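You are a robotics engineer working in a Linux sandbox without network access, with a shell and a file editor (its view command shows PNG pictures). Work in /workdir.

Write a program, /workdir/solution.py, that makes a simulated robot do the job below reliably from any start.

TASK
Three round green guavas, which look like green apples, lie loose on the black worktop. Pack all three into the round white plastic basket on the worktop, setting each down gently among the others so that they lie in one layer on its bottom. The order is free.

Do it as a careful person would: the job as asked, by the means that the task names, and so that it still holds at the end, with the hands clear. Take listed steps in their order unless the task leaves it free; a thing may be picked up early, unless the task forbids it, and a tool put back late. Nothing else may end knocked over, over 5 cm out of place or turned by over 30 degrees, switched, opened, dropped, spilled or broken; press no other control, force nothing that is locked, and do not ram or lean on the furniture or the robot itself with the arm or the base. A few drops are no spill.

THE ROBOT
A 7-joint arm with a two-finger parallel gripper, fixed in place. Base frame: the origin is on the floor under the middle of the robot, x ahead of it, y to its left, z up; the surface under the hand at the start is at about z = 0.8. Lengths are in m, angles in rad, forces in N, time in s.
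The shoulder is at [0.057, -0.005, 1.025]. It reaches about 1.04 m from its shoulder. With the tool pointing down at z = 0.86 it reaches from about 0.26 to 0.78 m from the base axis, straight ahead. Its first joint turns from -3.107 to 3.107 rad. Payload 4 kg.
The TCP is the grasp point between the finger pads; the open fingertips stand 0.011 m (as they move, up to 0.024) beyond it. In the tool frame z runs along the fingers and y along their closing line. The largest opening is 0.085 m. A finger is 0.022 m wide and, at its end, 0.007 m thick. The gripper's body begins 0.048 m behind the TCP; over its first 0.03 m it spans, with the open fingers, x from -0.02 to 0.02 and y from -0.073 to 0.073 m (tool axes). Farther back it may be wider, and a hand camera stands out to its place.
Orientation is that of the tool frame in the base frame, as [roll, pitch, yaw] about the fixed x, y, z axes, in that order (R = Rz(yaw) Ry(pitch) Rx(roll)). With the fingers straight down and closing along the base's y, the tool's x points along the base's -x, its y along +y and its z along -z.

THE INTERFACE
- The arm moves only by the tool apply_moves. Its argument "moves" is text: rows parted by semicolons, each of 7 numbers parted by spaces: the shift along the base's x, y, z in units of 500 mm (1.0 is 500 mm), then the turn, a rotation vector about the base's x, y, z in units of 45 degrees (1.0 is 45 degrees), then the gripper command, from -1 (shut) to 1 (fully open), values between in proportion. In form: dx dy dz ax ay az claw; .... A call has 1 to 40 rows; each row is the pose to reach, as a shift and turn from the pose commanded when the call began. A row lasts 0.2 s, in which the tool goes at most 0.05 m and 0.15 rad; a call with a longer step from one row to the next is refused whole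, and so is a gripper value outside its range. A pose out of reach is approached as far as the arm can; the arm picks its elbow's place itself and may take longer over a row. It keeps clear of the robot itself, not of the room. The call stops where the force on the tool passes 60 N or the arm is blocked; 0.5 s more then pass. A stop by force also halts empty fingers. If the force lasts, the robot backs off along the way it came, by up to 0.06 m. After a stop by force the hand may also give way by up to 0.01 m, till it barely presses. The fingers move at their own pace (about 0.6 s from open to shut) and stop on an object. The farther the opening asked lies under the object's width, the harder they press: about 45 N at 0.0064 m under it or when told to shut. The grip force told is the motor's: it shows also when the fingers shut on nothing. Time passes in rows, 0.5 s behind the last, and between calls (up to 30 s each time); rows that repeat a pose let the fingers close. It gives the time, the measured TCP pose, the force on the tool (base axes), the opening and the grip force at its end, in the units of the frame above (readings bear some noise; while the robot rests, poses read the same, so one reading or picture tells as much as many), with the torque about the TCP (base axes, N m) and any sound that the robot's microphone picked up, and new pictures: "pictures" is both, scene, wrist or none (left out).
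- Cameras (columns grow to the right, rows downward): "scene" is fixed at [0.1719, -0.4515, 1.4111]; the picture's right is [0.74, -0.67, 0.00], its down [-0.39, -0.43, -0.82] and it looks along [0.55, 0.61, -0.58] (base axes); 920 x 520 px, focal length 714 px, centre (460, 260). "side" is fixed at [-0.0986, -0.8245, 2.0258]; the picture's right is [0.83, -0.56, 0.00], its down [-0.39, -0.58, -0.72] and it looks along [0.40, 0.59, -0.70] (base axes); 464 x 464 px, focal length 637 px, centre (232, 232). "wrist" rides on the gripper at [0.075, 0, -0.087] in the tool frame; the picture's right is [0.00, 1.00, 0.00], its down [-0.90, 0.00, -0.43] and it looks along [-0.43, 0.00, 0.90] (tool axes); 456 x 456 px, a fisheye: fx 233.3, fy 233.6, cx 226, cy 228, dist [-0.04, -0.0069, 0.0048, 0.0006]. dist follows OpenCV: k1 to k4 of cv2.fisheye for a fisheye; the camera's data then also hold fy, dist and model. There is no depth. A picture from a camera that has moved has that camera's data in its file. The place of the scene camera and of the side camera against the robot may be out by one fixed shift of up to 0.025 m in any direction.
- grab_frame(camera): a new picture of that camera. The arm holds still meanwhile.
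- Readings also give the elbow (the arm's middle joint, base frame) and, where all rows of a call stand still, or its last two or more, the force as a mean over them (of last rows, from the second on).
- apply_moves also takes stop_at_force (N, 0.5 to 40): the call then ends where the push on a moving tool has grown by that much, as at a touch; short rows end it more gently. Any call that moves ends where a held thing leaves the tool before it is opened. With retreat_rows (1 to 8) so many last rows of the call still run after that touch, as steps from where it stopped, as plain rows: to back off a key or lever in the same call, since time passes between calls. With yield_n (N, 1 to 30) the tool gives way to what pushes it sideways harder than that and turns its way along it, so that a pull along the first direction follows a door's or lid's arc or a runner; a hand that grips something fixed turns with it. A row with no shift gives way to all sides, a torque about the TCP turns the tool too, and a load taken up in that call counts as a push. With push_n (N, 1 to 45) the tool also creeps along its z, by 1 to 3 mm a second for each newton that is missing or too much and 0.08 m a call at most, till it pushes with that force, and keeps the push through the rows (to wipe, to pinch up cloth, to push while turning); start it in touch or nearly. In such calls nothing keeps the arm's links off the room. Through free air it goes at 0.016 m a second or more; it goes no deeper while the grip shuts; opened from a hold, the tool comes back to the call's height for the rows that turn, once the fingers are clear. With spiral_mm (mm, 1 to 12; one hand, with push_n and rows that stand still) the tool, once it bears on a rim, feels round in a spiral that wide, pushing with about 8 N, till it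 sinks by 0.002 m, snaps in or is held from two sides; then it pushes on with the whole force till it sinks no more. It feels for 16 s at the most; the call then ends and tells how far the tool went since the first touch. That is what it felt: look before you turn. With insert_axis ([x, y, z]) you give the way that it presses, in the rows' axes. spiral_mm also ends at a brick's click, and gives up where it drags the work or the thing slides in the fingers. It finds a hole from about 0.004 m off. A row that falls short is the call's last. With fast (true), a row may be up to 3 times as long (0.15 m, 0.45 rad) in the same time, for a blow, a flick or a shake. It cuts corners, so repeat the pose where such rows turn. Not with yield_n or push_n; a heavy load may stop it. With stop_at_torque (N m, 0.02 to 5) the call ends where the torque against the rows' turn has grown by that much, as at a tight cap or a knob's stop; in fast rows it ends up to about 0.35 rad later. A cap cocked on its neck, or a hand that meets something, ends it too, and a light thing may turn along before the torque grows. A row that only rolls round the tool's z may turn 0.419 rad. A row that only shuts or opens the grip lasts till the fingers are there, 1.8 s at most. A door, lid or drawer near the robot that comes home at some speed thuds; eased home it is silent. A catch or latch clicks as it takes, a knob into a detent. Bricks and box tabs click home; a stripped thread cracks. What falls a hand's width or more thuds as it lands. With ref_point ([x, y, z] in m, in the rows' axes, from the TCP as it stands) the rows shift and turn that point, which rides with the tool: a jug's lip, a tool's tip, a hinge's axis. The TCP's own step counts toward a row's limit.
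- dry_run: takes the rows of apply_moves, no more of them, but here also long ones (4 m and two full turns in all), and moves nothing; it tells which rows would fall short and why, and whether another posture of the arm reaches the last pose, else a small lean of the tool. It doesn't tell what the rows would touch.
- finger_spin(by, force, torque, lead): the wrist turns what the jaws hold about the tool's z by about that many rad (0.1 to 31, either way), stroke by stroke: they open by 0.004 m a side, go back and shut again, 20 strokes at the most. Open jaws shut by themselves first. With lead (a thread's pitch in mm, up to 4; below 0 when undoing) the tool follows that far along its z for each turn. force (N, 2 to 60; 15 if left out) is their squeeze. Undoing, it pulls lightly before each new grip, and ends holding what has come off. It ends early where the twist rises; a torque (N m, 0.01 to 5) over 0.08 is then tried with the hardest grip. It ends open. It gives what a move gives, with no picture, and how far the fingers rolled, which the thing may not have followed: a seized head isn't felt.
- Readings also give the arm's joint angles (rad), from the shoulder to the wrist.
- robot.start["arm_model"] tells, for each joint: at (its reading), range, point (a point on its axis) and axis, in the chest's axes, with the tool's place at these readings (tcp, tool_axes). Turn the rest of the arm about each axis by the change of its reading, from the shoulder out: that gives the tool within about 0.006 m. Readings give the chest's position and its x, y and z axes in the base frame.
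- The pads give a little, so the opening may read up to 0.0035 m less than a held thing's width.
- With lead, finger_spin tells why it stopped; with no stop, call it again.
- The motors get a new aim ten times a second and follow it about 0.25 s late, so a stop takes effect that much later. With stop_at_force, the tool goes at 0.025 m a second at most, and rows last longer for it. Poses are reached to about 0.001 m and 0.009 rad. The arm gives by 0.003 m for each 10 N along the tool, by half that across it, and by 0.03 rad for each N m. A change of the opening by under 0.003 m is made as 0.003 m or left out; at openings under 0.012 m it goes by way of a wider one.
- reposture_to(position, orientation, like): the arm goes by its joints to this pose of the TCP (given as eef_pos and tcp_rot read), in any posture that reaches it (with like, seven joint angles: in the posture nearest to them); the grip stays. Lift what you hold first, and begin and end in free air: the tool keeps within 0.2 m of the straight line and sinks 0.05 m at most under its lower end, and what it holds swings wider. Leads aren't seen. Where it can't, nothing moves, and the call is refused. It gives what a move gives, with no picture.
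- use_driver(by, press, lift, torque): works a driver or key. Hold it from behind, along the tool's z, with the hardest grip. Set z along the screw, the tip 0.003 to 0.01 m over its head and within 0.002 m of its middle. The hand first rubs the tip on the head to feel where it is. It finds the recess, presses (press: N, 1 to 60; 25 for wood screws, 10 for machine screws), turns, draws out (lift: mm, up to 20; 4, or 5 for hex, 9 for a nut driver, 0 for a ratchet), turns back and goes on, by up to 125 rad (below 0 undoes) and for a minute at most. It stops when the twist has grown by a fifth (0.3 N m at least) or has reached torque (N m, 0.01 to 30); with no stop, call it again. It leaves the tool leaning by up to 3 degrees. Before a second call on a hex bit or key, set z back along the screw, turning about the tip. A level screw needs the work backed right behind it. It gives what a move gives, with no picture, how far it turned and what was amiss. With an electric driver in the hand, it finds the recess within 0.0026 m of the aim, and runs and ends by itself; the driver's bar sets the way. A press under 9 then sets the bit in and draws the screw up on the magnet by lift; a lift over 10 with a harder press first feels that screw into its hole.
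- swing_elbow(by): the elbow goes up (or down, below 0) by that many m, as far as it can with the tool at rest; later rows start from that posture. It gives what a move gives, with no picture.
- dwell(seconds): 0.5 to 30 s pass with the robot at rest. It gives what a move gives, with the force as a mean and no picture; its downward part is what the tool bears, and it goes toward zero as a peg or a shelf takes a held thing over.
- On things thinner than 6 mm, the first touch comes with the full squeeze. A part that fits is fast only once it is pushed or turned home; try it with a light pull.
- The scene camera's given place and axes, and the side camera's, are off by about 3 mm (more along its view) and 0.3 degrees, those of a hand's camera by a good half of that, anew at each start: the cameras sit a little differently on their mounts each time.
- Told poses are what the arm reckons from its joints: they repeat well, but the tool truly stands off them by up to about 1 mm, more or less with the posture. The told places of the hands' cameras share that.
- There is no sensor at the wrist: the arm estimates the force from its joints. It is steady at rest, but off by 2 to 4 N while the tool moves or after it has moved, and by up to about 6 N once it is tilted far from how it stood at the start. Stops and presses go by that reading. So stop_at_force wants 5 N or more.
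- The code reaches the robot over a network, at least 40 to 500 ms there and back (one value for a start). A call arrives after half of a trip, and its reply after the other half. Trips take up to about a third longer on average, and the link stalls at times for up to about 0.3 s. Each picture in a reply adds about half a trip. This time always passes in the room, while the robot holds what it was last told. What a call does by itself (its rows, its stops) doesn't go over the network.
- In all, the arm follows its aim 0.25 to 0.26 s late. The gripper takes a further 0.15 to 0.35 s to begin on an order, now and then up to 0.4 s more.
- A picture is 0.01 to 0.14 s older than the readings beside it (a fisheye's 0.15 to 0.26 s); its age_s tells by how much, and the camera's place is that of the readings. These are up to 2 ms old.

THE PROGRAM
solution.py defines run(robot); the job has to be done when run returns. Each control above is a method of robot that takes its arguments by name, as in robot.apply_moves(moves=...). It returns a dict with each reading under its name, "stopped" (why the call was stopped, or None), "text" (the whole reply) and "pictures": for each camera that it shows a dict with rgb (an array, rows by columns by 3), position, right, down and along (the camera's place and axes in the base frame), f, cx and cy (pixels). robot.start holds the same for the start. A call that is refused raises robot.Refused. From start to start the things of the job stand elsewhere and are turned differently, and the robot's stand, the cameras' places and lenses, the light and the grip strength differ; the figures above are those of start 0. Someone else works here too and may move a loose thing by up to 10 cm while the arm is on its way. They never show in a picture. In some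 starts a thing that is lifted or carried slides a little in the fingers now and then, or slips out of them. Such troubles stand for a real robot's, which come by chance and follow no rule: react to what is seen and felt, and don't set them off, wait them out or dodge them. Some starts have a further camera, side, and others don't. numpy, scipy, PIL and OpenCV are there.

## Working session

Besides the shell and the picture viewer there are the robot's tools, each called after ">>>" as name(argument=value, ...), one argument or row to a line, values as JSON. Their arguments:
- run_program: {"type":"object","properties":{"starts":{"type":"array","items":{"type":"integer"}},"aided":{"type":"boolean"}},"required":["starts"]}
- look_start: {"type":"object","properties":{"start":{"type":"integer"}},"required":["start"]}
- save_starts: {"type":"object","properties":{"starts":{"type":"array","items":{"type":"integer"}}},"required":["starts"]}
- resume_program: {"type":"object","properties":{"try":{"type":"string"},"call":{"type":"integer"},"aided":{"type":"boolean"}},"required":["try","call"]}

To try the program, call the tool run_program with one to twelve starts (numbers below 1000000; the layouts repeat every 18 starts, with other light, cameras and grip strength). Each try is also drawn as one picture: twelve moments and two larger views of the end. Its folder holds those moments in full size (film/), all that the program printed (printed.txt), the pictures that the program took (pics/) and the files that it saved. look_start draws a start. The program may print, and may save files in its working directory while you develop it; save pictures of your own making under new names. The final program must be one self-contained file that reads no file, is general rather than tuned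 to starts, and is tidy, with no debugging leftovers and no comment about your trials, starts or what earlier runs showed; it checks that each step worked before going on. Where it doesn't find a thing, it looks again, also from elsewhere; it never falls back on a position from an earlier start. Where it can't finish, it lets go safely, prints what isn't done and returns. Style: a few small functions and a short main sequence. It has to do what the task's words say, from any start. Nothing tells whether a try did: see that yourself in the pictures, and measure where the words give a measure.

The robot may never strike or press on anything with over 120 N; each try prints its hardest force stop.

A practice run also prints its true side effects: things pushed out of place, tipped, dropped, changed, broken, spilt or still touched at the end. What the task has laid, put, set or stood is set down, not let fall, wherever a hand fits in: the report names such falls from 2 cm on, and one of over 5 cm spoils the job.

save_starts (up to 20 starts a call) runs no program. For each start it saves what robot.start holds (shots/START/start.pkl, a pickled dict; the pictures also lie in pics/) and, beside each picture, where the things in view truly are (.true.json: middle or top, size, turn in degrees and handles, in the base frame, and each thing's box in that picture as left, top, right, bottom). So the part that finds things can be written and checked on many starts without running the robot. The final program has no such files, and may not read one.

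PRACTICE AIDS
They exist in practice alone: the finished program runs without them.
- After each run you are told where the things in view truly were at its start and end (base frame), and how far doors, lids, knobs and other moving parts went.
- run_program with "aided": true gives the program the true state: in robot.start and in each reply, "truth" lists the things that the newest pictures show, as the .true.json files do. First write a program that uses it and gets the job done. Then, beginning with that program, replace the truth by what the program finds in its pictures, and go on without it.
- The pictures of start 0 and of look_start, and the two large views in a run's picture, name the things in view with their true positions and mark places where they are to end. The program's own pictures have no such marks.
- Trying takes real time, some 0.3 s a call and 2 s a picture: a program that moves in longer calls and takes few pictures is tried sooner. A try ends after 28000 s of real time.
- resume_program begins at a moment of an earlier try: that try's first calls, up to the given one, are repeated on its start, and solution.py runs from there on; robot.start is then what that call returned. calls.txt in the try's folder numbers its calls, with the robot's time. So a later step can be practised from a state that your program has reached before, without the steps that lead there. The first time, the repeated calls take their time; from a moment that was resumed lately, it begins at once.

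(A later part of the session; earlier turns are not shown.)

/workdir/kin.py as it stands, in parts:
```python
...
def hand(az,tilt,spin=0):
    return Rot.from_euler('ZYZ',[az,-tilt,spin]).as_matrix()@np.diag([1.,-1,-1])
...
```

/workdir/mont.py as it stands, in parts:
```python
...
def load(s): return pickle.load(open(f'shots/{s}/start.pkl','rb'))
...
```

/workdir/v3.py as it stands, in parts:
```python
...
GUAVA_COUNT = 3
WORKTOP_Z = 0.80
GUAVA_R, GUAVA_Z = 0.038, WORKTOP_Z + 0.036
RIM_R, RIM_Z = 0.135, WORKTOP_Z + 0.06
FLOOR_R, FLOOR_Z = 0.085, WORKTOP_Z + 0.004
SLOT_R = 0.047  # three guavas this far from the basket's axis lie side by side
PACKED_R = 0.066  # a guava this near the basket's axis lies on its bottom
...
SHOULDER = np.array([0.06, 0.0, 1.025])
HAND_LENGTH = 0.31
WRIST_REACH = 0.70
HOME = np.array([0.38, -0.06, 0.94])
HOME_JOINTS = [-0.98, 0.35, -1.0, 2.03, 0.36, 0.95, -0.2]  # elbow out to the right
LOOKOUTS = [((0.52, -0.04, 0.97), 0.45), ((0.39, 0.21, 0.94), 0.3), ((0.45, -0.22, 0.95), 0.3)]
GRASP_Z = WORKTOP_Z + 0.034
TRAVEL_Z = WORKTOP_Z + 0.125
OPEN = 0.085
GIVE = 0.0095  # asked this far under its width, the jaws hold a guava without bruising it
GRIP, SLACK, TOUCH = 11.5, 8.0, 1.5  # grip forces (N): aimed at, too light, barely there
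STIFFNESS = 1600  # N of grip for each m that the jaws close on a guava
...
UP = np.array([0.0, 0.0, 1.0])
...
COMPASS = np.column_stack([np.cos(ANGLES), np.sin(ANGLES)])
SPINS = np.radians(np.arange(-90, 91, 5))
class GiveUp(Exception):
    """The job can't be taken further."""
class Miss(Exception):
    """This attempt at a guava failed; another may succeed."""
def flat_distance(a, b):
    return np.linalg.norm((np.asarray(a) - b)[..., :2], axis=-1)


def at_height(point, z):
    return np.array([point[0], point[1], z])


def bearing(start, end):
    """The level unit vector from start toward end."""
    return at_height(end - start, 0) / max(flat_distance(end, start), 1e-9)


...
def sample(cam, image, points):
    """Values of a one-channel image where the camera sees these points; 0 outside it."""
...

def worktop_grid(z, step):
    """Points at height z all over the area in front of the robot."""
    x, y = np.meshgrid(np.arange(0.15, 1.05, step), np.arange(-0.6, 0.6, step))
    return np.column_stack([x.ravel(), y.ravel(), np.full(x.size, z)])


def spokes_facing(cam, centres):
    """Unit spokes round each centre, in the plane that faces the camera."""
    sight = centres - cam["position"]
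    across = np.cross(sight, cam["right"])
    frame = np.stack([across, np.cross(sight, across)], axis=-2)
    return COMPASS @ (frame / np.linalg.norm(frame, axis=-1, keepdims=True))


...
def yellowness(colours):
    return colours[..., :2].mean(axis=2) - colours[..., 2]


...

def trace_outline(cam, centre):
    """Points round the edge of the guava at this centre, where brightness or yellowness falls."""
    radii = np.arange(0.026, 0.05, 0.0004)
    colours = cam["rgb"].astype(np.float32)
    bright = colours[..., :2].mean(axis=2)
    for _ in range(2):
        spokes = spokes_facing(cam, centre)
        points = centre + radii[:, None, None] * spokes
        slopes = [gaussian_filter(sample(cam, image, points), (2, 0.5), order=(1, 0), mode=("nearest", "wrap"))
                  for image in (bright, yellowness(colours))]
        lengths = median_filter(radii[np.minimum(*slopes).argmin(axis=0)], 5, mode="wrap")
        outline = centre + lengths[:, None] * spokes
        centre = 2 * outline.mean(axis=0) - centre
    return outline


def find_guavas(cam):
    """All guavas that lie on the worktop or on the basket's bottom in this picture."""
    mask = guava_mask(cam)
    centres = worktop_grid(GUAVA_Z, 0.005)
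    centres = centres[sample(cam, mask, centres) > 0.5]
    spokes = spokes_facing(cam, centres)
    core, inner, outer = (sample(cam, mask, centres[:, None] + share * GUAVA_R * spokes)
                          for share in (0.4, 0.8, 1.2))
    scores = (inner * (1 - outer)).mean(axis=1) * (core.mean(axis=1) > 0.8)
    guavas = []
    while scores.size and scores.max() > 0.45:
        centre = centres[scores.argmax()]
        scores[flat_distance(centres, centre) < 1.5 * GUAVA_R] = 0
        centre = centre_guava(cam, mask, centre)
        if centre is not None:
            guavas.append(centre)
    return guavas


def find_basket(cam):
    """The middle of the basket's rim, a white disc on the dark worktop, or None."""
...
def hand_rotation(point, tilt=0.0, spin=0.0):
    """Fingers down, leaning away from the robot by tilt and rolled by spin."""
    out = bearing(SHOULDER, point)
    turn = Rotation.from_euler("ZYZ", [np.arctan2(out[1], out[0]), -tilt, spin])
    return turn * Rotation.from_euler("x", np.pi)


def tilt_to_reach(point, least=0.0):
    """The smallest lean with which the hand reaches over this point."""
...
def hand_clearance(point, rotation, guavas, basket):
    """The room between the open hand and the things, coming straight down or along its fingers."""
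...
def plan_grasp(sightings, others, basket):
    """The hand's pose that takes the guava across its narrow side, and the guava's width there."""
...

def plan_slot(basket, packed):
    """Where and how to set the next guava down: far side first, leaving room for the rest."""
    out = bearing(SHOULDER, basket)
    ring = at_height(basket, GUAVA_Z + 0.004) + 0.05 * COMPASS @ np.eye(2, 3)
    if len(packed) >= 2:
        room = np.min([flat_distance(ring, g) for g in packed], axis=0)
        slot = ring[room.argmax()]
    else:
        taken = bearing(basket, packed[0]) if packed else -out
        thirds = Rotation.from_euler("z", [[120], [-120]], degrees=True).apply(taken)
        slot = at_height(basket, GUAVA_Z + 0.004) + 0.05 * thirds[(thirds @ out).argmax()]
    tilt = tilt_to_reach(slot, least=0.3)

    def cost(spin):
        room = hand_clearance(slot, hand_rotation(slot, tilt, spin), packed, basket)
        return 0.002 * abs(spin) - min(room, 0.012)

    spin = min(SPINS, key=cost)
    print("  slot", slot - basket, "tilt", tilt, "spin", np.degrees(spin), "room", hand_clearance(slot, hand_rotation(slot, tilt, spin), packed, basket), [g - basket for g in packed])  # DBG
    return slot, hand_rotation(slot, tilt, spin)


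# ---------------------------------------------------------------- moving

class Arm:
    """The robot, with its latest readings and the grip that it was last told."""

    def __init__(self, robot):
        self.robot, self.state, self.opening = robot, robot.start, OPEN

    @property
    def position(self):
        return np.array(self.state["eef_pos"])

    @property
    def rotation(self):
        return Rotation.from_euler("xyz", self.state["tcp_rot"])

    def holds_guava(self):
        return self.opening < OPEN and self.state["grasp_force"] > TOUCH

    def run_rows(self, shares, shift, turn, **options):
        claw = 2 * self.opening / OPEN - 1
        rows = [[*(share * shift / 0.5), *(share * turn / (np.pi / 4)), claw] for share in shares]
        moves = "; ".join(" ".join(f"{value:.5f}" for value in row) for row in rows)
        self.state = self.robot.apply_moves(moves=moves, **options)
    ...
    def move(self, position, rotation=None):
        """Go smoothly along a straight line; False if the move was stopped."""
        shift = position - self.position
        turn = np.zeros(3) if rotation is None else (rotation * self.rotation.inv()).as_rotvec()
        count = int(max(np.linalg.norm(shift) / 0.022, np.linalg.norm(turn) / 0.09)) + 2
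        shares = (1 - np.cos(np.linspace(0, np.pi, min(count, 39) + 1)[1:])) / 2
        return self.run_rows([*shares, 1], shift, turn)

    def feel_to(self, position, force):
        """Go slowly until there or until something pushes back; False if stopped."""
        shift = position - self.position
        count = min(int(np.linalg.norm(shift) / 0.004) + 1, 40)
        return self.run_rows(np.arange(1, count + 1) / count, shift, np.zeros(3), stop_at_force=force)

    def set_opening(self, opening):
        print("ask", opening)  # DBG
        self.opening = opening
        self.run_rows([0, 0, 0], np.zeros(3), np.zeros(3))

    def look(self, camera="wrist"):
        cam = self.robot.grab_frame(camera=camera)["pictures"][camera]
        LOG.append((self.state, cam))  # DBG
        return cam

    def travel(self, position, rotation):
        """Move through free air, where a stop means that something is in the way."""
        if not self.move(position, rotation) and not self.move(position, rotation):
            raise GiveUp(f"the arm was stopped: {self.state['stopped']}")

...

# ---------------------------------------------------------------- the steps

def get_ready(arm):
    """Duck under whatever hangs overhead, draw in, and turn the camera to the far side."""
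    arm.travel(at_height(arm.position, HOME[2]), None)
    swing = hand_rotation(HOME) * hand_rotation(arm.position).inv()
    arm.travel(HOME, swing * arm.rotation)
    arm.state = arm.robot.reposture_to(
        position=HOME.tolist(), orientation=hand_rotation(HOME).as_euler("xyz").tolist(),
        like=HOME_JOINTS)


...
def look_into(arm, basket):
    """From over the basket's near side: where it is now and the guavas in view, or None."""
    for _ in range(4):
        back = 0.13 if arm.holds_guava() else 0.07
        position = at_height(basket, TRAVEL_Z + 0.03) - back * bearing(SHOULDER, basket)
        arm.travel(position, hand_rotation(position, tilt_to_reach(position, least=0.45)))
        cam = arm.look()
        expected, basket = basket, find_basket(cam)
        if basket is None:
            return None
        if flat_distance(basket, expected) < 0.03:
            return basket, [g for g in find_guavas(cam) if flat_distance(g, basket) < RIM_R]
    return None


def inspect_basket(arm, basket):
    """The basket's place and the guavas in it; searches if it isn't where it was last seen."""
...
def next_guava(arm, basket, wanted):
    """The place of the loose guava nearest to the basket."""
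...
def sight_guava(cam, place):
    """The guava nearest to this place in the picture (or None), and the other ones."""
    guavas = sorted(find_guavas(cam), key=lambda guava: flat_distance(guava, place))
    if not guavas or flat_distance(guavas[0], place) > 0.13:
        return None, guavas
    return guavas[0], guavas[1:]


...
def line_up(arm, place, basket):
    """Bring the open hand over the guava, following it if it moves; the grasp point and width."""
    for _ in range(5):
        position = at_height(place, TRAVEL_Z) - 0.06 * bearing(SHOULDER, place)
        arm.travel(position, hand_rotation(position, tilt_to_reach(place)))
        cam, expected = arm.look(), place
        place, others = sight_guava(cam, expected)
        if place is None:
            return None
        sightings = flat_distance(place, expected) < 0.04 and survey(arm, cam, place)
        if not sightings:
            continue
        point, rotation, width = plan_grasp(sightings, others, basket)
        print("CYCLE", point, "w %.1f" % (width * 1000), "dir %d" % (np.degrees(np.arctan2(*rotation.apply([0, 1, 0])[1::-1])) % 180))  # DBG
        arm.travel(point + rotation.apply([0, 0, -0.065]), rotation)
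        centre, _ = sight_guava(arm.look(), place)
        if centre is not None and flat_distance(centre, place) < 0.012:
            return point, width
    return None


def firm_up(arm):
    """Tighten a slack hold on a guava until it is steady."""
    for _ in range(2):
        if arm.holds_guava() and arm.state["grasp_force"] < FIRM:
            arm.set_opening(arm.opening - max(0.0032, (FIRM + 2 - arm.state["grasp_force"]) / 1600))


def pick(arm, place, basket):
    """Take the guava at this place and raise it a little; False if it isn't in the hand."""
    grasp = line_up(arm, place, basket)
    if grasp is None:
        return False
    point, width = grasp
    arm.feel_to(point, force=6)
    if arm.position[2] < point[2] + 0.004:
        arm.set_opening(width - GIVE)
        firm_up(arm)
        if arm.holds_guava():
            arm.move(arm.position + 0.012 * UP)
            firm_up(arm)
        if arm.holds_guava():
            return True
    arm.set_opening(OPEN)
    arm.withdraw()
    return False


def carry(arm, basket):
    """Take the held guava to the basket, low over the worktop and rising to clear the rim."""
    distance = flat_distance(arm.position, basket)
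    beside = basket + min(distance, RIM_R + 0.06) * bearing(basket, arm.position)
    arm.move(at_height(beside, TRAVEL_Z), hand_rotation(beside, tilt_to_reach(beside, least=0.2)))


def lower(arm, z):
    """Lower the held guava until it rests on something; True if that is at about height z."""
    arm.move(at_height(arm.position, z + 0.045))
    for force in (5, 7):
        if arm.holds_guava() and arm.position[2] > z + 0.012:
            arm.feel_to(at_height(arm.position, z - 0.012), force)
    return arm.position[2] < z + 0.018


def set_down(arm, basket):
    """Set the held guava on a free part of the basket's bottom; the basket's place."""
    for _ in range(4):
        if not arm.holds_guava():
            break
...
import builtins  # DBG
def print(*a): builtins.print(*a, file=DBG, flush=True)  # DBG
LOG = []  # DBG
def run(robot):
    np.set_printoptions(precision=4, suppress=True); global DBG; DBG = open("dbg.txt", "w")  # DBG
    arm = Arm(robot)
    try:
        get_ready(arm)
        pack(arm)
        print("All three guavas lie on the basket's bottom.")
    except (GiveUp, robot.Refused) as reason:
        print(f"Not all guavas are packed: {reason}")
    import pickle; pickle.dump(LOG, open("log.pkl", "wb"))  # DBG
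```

View /workdir/t.png

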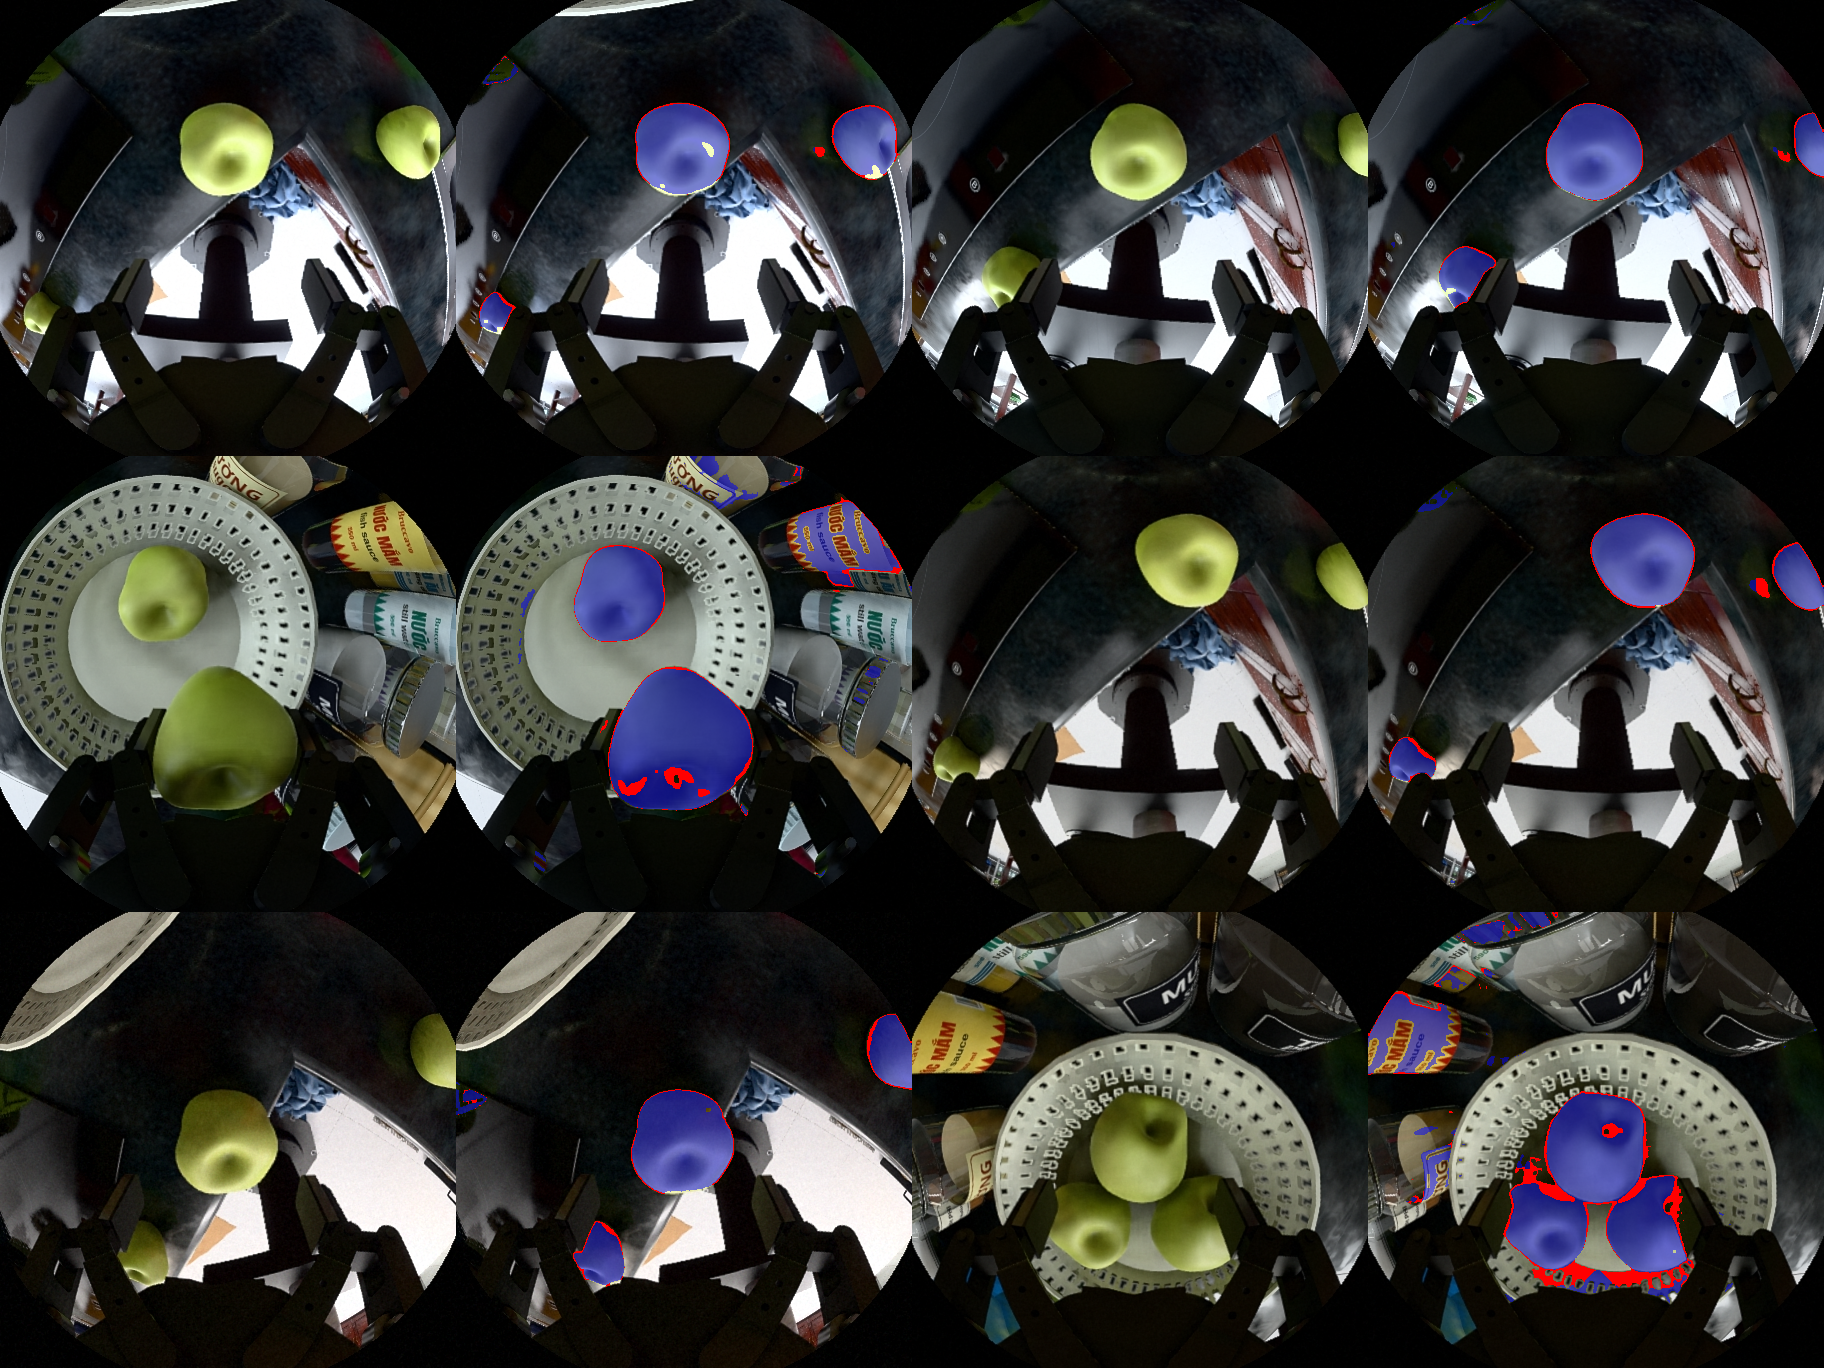

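```bash
cd /workdir && sed -i 's/^GUAVA_R, GUAVA_Z = 0.038,/GUAVA_R, GUAVA_Z = 0.037,/' v3.py && cat > t_w.py <<'E'
import pickle,glob,cv2,numpy as np,sys,json,re
import v3
from v3 import *
import builtins; print=builtins.print
v3.print=lambda *a:None
def trace(cam, centre, mode):
    radii = np.arange(0.026, 0.05, 0.0004)
    colours = cam["rgb"].astype(np.float32)
    bright = colours[..., :2].mean(axis=2)
    for _ in range(2):
        spokes = spokes_facing(cam, centre)
        points = centre + radii[:, None, None] * spokes
        sb,sy = [gaussian_filter(sample(cam, image, points), (2, 0.5), order=(1, 0), mode=("nearest", "wrap")) for image in (bright, yellowness(colours))]
        sl={'min':np.minimum(sb,sy),'y':sy,'prod':sy*(np.abs(sb)+np.abs(sy))}[mode]
        lengths = median_filter(radii[sl.argmin(axis=0)], 5, mode="wrap")
        outline = centre + lengths[:, None] * spokes
        centre = 2 * outline.mean(axis=0) - centre
    return outline
for d in sorted(glob.glob('runs/013_*')):
    L=pickle.load(open(d+'/log.pkl','rb'))
    pts=[np.array(re.search(r'\[(.*?)\]',l).group(1).split(),float) for l in open(d+'/dbg.txt') if l.startswith('CYCLE')]
    idx=[k for k,(s,c) in enumerate(L) if s['width']>.08 and s['eef_pos'][2]<.905]
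    for k,p in zip(idx,pts):
        res=[]
        for mode in('min','y','prod'):
            S=[]
            for s,c in L[k-6:k]:
                g,_=sight_guava(c,p); S.append((np.array(c['position']),trace(c,g,mode)))
            pt,rot,w=plan_grasp(S,[],np.array([3,3,0.]))
            res.append('%s %.1f dir %3d'%(mode,w*1000,np.degrees(np.arctan2(*rot.apply([0,1,0])[1::-1]))%180))
        print(d[-7:],p[:2],res)
E
python t_w.py
```

```text
_start0 [ 0.6324 -0.0063] ['min 67.5 dir 109', 'y 67.4 dir 109', 'prod 67.5 dir 109']
_start0 [ 0.6637 -0.1771] ['min 73.2 dir  53', 'y 72.8 dir   3', 'prod 73.3 dir  53']
_start0 [0.4653 0.1999] ['min 72.8 dir 161', 'y 72.9 dir 166', 'prod 72.8 dir 166']
start21 [0.5253 0.0223] ['min 67.0 dir 117', 'y 67.3 dir 117', 'prod 67.0 dir 117']
start21 [ 0.5604 -0.1608] ['min 73.1 dir 157', 'y 73.8 dir 147', 'prod 73.7 dir 147']
start21 [0.2818 0.3181] ['min 72.8 dir 100', 'y 73.0 dir 100', 'prod 72.9 dir 100']
start22 [0.4398 0.0615] ['min 67.6 dir  84', 'y 68.0 dir  89', 'prod 67.6 dir  84']
start22 [ 0.5286 -0.193 ] ['min 73.1 dir 112', 'y 73.2 dir 112', 'prod 73.1 dir 112']
start22 [0.2882 0.1809] ['min 73.0 dir  43', 'y 73.3 dir 173', 'prod 73.2 dir 173']
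start23 [0.5079 0.0242] ['min 66.2 dir  67', 'y 66.1 dir  67', 'prod 66.0 dir  67']
start23 [0.4104 0.1711] ['min 73.1 dir  11', 'y 73.1 dir  11', 'prod 73.1 dir  11']
start23 [ 0.521  -0.2073] ['min 72.8 dir 170', 'y 72.5 dir 165', 'prod 72.5 dir 165']
_start3 [0.5254 0.0247] ['min 67.9 dir 123', 'y 68.3 dir 123', 'prod 68.1 dir 123']
_start3 [ 0.5619 -0.1587] ['min 73.2 dir 152', 'y 73.4 dir 157', 'prod 73.3 dir 162']
_start3 [0.2796 0.32  ] ['min 73.3 dir 105', 'y 73.3 dir 100', 'prod 73.2 dir 105']
_start3 [0.7962 0.0154] ['min 76.3 dir  16', 'y 71.6 dir   6', 'prod 71.9 dir 150']
_start3 [0.8237 0.0426] ['min 71.8 dir  54', 'y 71.4 dir  54', 'prod 71.4 dir  54']
_start7 [ 0.5833 -0.0909] ['min 73.4 dir  35', 'y 73.6 dir  30', 'prod 73.6 dir  35']
_start7 [ 0.5237 -0.1785] ['min 67.2 dir 118', 'y 67.3 dir 118', 'prod 67.3 dir 118']
_start7 [0.3077 0.1691] ['min 73.5 dir 144', 'y 73.7 dir 149', 'prod 73.6 dir 149']
```

```bash
cd /workdir && cat cmp.py; python cmp.py runs/013_start*/dbg.txt | cut -c1-230
```

```text
import re,sys
for fn in sys.argv[1:]:
    print('=====',fn)
    out=''
    for l in open(fn):
        m=re.match(r'\s+([\d.]+) \[(.*?)\] \[(.*?)\] ([\d.]+) ([\d.]+) (.*)',l)
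        if l.startswith('CYCLE'):
            print(out); out=l.strip().replace("0.836 ]","")[:60]+' '
        elif l.startswith('ask'): out+=' >%.1f'%(float(l.split()[1])*1000); 
        elif m:
            z=float(m.group(2).split(',')[2])
            if z<0.86: out+=' (%s%.1f %s%s)'%('^' if z>.842 else '',float(m.group(4))*1000,m.group(5),' LEFT' if 'left' in m.group(6) else '')
    print(out)
===== runs/013_start0/dbg.txt

CYCLE [ 0.6324 -0.0063  0.834 ] w 67.4 dir 109  (85.3 0.1) >56.4 (59.2 14.5) (^58.8 13.1) (^58.8 12.9) >85.0 (^85.3 0.0)
CYCLE [ 0.6637 -0.1771  0.834 ] w 73.3 dir 53  (85.3 0.1) >62.3 (65.2 14.3) (^65.2 12.5) (^65.2 12.8) >85.0 (^85.3 0.3)
CYCLE [0.4653 0.1999 0.834 ] w 72.9 dir 161  (85.3 0.0) >61.9 (64.3 15.9) (^64.3 15.1) (^64.3 14.8) >85.0 (^85.3 0.0)
===== runs/013_start21/dbg.txt

CYCLE [0.5253 0.0223 0.834 ] w 67.0 dir 117  (85.1 0.1) >56.0 (60.8 17.8) (^60.5 15.3) (^60.5 15.1) >85.0 (^85.1 0.6)
CYCLE [ 0.5604 -0.1608  0.834 ] w 73.2 dir 157  (85.1 0.1) >62.2 (65.6 12.7) (^65.6 11.6) (^65.6 12.2) >85.0 (^85.1 0.6)
CYCLE [0.2818 0.3181 0.834 ] w 72.9 dir 105  (85.1 0.1) >61.9 (65.9 14.7) (^65.9 14.3) (^65.6 12.7) >85.0 (^85.1 0.1)
===== runs/013_start22/dbg.txt

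CYCLE [0.4398 0.0615 0.834 ] w 67.6 dir 84  (85.1 0.0) >56.6 (59.2 12.5) (^59.2 11.7) (59.2 12.1) >85.0 (85.1 0.0)
CYCLE [ 0.5286 -0.193   0.834 ] w 73.1 dir 107  (85.1 0.1) >62.1 (65.1 16.6) (^64.8 15.4) (^64.8 15.3) >85.0 (^85.1 0.8)
CYCLE [0.2882 0.1809 0.834 ] w 73.3 dir 173  (85.1 0.0) >62.3 (64.8 14.7) (^64.8 12.5) (^64.8 12.8) >85.0 (^85.1 0.0)
===== runs/013_start23/dbg.txt

CYCLE [0.5079 0.0242 0.834 ] w 66.3 dir 67  (85.1 0.0) >55.3 (59.2 11.0) (^59.2 10.3) >52.1 (^56.8 11.8) (56.8 11.6) >85.0 (85.1 0.1)
CYCLE [0.4104 0.1711 0.834 ] w 73.2 dir 11  (85.1 0.0) >62.2 (66.9 12.4) (^66.4 11.8) (66.4 11.9) >85.0 (85.1 0.8)
CYCLE [ 0.521  -0.2073  0.834 ] w 72.8 dir 170  (85.1 0.0) >61.8 (66.0 11.5) (^66.0 11.2) (^66.0 10.8) >85.0 (^85.1 0.1)
===== runs/013_start3/dbg.txt

CYCLE [0.5254 0.0247 0.834 ] w 68.1 dir 123  (85.2 0.1) >57.1 (60.4 17.2) (^60.0 16.1) (60.4 13.1) >85.0 (84.8 0.0)
CYCLE [ 0.5619 -0.1587  0.834 ] w 73.3 dir 162  (84.8 0.0) >62.3 (65.3 12.5) (^65.3 12.6) (^64.8 11.8) >85.0 (^85.2 0.0)
CYCLE [0.2796 0.32   0.834 ] w 73.3 dir 105  (85.2 0.1) >62.3 (65.6 14.9) (^65.3 13.1) (^65.3 13.5) >85.0 (^85.2 0.1)
CYCLE [0.7962 0.0154 0.834 ] w 76.0 dir 11  (85.2 0.0) >65.0 (66.8 4.1) >59.4 (62.7 14.3) (^62.4 13.2) (62.4 12.5) >85.0 (85.2 0.0)
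CYCLE [0.8237 0.0426 0.834 ] w 71.9 dir 54  (85.2 0.0) >60.9 (63.2 11.3) (^63.2 11.4) (62.7 9.0) >85.0 (85.2 0.0)
===== runs/013_start7/dbg.txt

CYCLE [ 0.5833 -0.0909  0.834 ] w 73.8 dir 90  (85.2 0.0) >62.8 (67.2 14.6) (^67.2 14.1) (^67.2 14.1) >85.0 (^85.2 0.1)
CYCLE [ 0.5237 -0.1785  0.834 ] w 67.2 dir 118  (85.2 0.0) >56.2 (59.6 20.0) (^60.0 14.0) (^60.0 14.3) >85.0 (^85.2 0.2)
CYCLE [0.3077 0.1691 0.834 ] w 73.4 dir 144  (85.2 0.1) >62.4 (66.8 14.2) (^66.4 13.5) (^66.4 13.6) >85.0 (^85.2 0.0)
```

```bash
cd /workdir && python - <<'E'
s=open('v3.py').read()
def rep(a,b):
    global s
    assert s.count(a)==1,(s.count(a),a)
    s=s.replace(a,b)
def between(a,b,new):
    global s
    i=s.index(a); j=s.index(b,i)
    s=s[:i]+new+s[j:]
rep("11.5, 8.0, 1.5","11.5, 7.5, 1.5")
between("def worktop_grid","def spokes_facing",'''def worktop_grid(z, step):
    """Points at height z all over the area that the robot can work in."""
    x, y = np.meshgrid(np.arange(0.1, 1.0, step), np.arange(-0.65, 0.65, step))
    points = np.column_stack([x.ravel(), y.ravel(), np.full(x.size, z)])
    return points[flat_distance(points, SHOULDER) < WORK_R]


''')
rep("WRIST_REACH = 0.70\n","WRIST_REACH = 0.70\nWORK_R = 0.88\n")
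between("def trace_outline","def find_guavas",'''def trace_outline(cam, centre):
    """Points round the edge of the guava at this centre, where the yellow falls off most steeply."""
    radii = np.arange(0.026, 0.05, 0.0004)
    yellow = yellowness(cam["rgb"].astype(np.float32))
    for _ in range(2):
        spokes = spokes_facing(cam, centre)
        profile = sample(cam, yellow, centre + radii[:, None, None] * spokes)
        slope = gaussian_filter(profile, (2, 0.5), order=(1, 0), mode=("nearest", "wrap"))
        lengths = median_filter(radii[slope.argmin(axis=0)], 5, mode="wrap")
        outline = centre + lengths[:, None] * spokes
        centre = 2 * outline.mean(axis=0) - centre
    return outline


''')
between("def plan_slot","# ---------------------------------------------------------------- moving",'''def free_slot(basket, packed):
    """A free place on the basket's bottom: far side first, leaving room for the rest."""
    middle = at_height(basket, PLACE_Z)
    if len(packed) >= 2:
        ring = middle + SLOT_R * COMPASS @ np.eye(2, 3)
        return max(ring, key=lambda slot: flat_distance(packed, slot).min())
    out = bearing(SHOULDER, basket)
    taken = bearing(basket, packed[0]) if packed else -out
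    thirds = Rotation.from_euler("z", [[120], [-120]], degrees=True).apply(taken)
    return middle + SLOT_R * max(thirds, key=lambda third: third @ out)


def plan_placing(basket, packed):
    """The hand's pose for setting down, short of the slot by as far as the leaning guava rolls."""
    slot = free_slot(basket, packed)
    tilt = tilt_to_reach(slot, least=0.3)
    point = slot - ROLL * tilt * bearing(SHOULDER, slot)
    if packed and flat_distance(packed, point).min() < min(2.1 * GUAVA_R, flat_distance(packed, slot).min()):
        point = slot

    def cost(spin):
        room = hand_clearance(point, hand_rotation(point, tilt, spin), packed, basket)
        return 0.002 * abs(spin) - min(room, 0.012)

    spin = min(SPINS, key=cost)
    print("  slot", slot - basket, "point", point - basket, "tilt %.2f spin %d room %.4f" % (tilt, np.degrees(spin), hand_clearance(point, hand_rotation(point, tilt, spin), packed, basket)), [g - basket for g in packed])  # DBG
    return point, hand_rotation(point, tilt, spin)


''')
rep("GRASP_Z = WORKTOP_Z + 0.034\n","GRASP_Z, PLACE_Z = WORKTOP_Z + 0.034, FLOOR_Z + 0.036\n")
rep("SLOT_R = 0.047","ROLL = 0.025  # how far a guava rolls on for each rad of lean that it is set down with\nSLOT_R = 0.047")
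rep('''        self.robot, self.state, self.opening = robot, robot.start, OPEN
''','''        self.robot, self.state, self.opening = robot, robot.start, OPEN
        self.taken_at = None  # the pose in which the held guava was taken
''')
rep('''    def holds_guava(self):
        return self.opening < OPEN and self.state["grasp_force"] > TOUCH
''','''    @property
    def holding(self):
        return self.opening < OPEN

    @property
    def grip(self):
        return self.state["grasp_force"]
''')
between("    def travel(","# ---------------------------------------------------------------- the steps",'''    def keep_hold(self):
        """Tighten a slack hold until it is steady; a Miss if the jaws turn out to be empty."""
        for _ in range(2):
            force = self.grip
            if self.holding and force < SLACK:
                self.set_opening(self.opening)
                force = max(force, self.grip)
            if self.holding and force < SLACK:
                self.set_opening(self.opening - max(0.0032, (GRIP - force) / STIFFNESS))
        if self.holding and self.grip < TOUCH:
            raise Miss("the guava isn't in the hand")

    def travel(self, position, rotation=None):
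        """Move through free air, checking the hold; repeated stops mean that something is in the way."""
        for _ in range(3):
            arrived = self.move(position, rotation)
            self.keep_hold()
            if arrived:
                return
        raise GiveUp(f"the arm was stopped: {self.state['stopped']}")

    def release(self):
        """Open the fingers, draw them back along their length, then rise over the things."""
        self.set_opening(OPEN)
        if self.position[2] < TRAVEL_Z - 0.01:
            self.move(self.position + self.rotation.apply([0, 0, -0.05]))
            self.move(at_height(self.position, max(self.position[2], TRAVEL_Z)))


''')
rep("arm.travel(at_height(arm.position, HOME[2]), None)","arm.travel(at_height(arm.position, HOME[2]))")
rep("if arm.holds_guava() else 0.07","if arm.holding else 0.07")
rep('''        if place is None:
            return None
        sightings''','''        if place is None:
            break
        sightings''')
rep('''            return point, width
    return None
''','''            return point, width
    raise Miss("the guava isn't where it was seen")
''')
between("def firm_up","import builtins",'''def pick(arm, place, basket):
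    """Take the guava at this place and raise it a little."""
    point, width = line_up(arm, place, basket)
    arm.feel_to(point, force=6)
    if arm.position[2] > point[2] + 0.004:
        raise Miss("the fingers met something on their way down")
    arm.taken_at = arm.position, arm.rotation
    arm.set_opening(width - GIVE)
    arm.keep_hold()
    arm.travel(arm.position + 0.012 * UP)


def carry(arm, basket):
    """Take the held guava to the basket, low over the worktop and rising to clear the rim."""
    distance = flat_distance(arm.position, basket)
    beside = basket + min(distance, RIM_R + 0.06) * bearing(basket, arm.position)
    arm.travel(at_height(beside, TRAVEL_Z), hand_rotation(beside, tilt_to_reach(beside, least=0.2)))


def lower(arm, z, margin):
    """Lower the held guava until it rests on something; True if that is at most margin over z."""
    arm.travel(at_height(arm.position, z + 0.045))
    for force in (5, 7, 7):
        arm.feel_to(at_height(arm.position, z - 0.014), force)
        if arm.position[2] < z + 0.01:
            break
        arm.keep_hold()
    return arm.position[2] < z + margin


def set_down(arm, basket):
    """Rest the held guava on a free part of the basket's bottom.

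    A guava that has slid in the fingers touches early, so later attempts allow a higher hand.
    """
    for margin in (0.016, 0.022, 0.028, 0.028):
        basket, packed = inspect_basket(arm, basket)
        point, rotation = plan_placing(basket, packed)
        arm.travel(at_height(point, TRAVEL_Z), rotation)
        now = find_basket(arm.look())
        if now is not None and flat_distance(now, basket) < 0.012:
            if lower(arm, PLACE_Z, margin):
                return
            arm.travel(at_height(arm.position, TRAVEL_Z))
    raise GiveUp("no free place was reached in the basket")


def pack(arm):
    """Go on until a picture shows all the guavas on the basket's bottom."""
    basket = None
    for _ in range(12):
        basket, inside = inspect_basket(arm, basket)
        astray = [g for g in inside if flat_distance(g, basket) > PACKED_R]
        print("INSIDE", [g - basket for g in inside])  # DBG
        if len(inside) >= GUAVA_COUNT and not astray:
            return
        place = astray[0] if astray else next_guava(arm, basket, GUAVA_COUNT - len(inside))
        try:
            pick(arm, place, basket)
            carry(arm, basket)
            set_down(arm, basket)
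        except Miss as reason:
            print(f"Looking again: {reason}")
        arm.release()
    raise GiveUp("too many attempts failed")


def let_go(arm):
    """Rest a guava that is still in the hand where it was taken, and clear the hand."""
    if arm.holding:
        position, rotation = arm.taken_at
        arm.move(at_height(arm.position, max(arm.position[2], TRAVEL_Z)))
        arm.move(at_height(position, TRAVEL_Z), rotation)
        arm.feel_to(at_height(arm.position, position[2] - 0.014), force=7)
    arm.release()


''')
rep('''        print(f"Not all guavas are packed: {reason}")
''','''        print(f"Not all guavas are packed: {reason}")
        let_go(arm)
''')
rep('''def print(*a): builtins.print(*a, file=DBG, flush=True)  # DBG
''','''def print(*a): builtins.print(*a, file=DBG, flush=True); str(a[0])[:3] in ("All", "Not", "Loo") and builtins.print(*a)  # DBG
''')
open('v3.py','w').write(s)
E
cp v3.py solution.py; python -c "import solution"; sed -i "s/if z<0.86: out+=/if z<0.86 or 0.2<float(m.group(5))<7.5 or 'left' in m.group(6): out+=/" cmp.py
```

```text
(no output)
```

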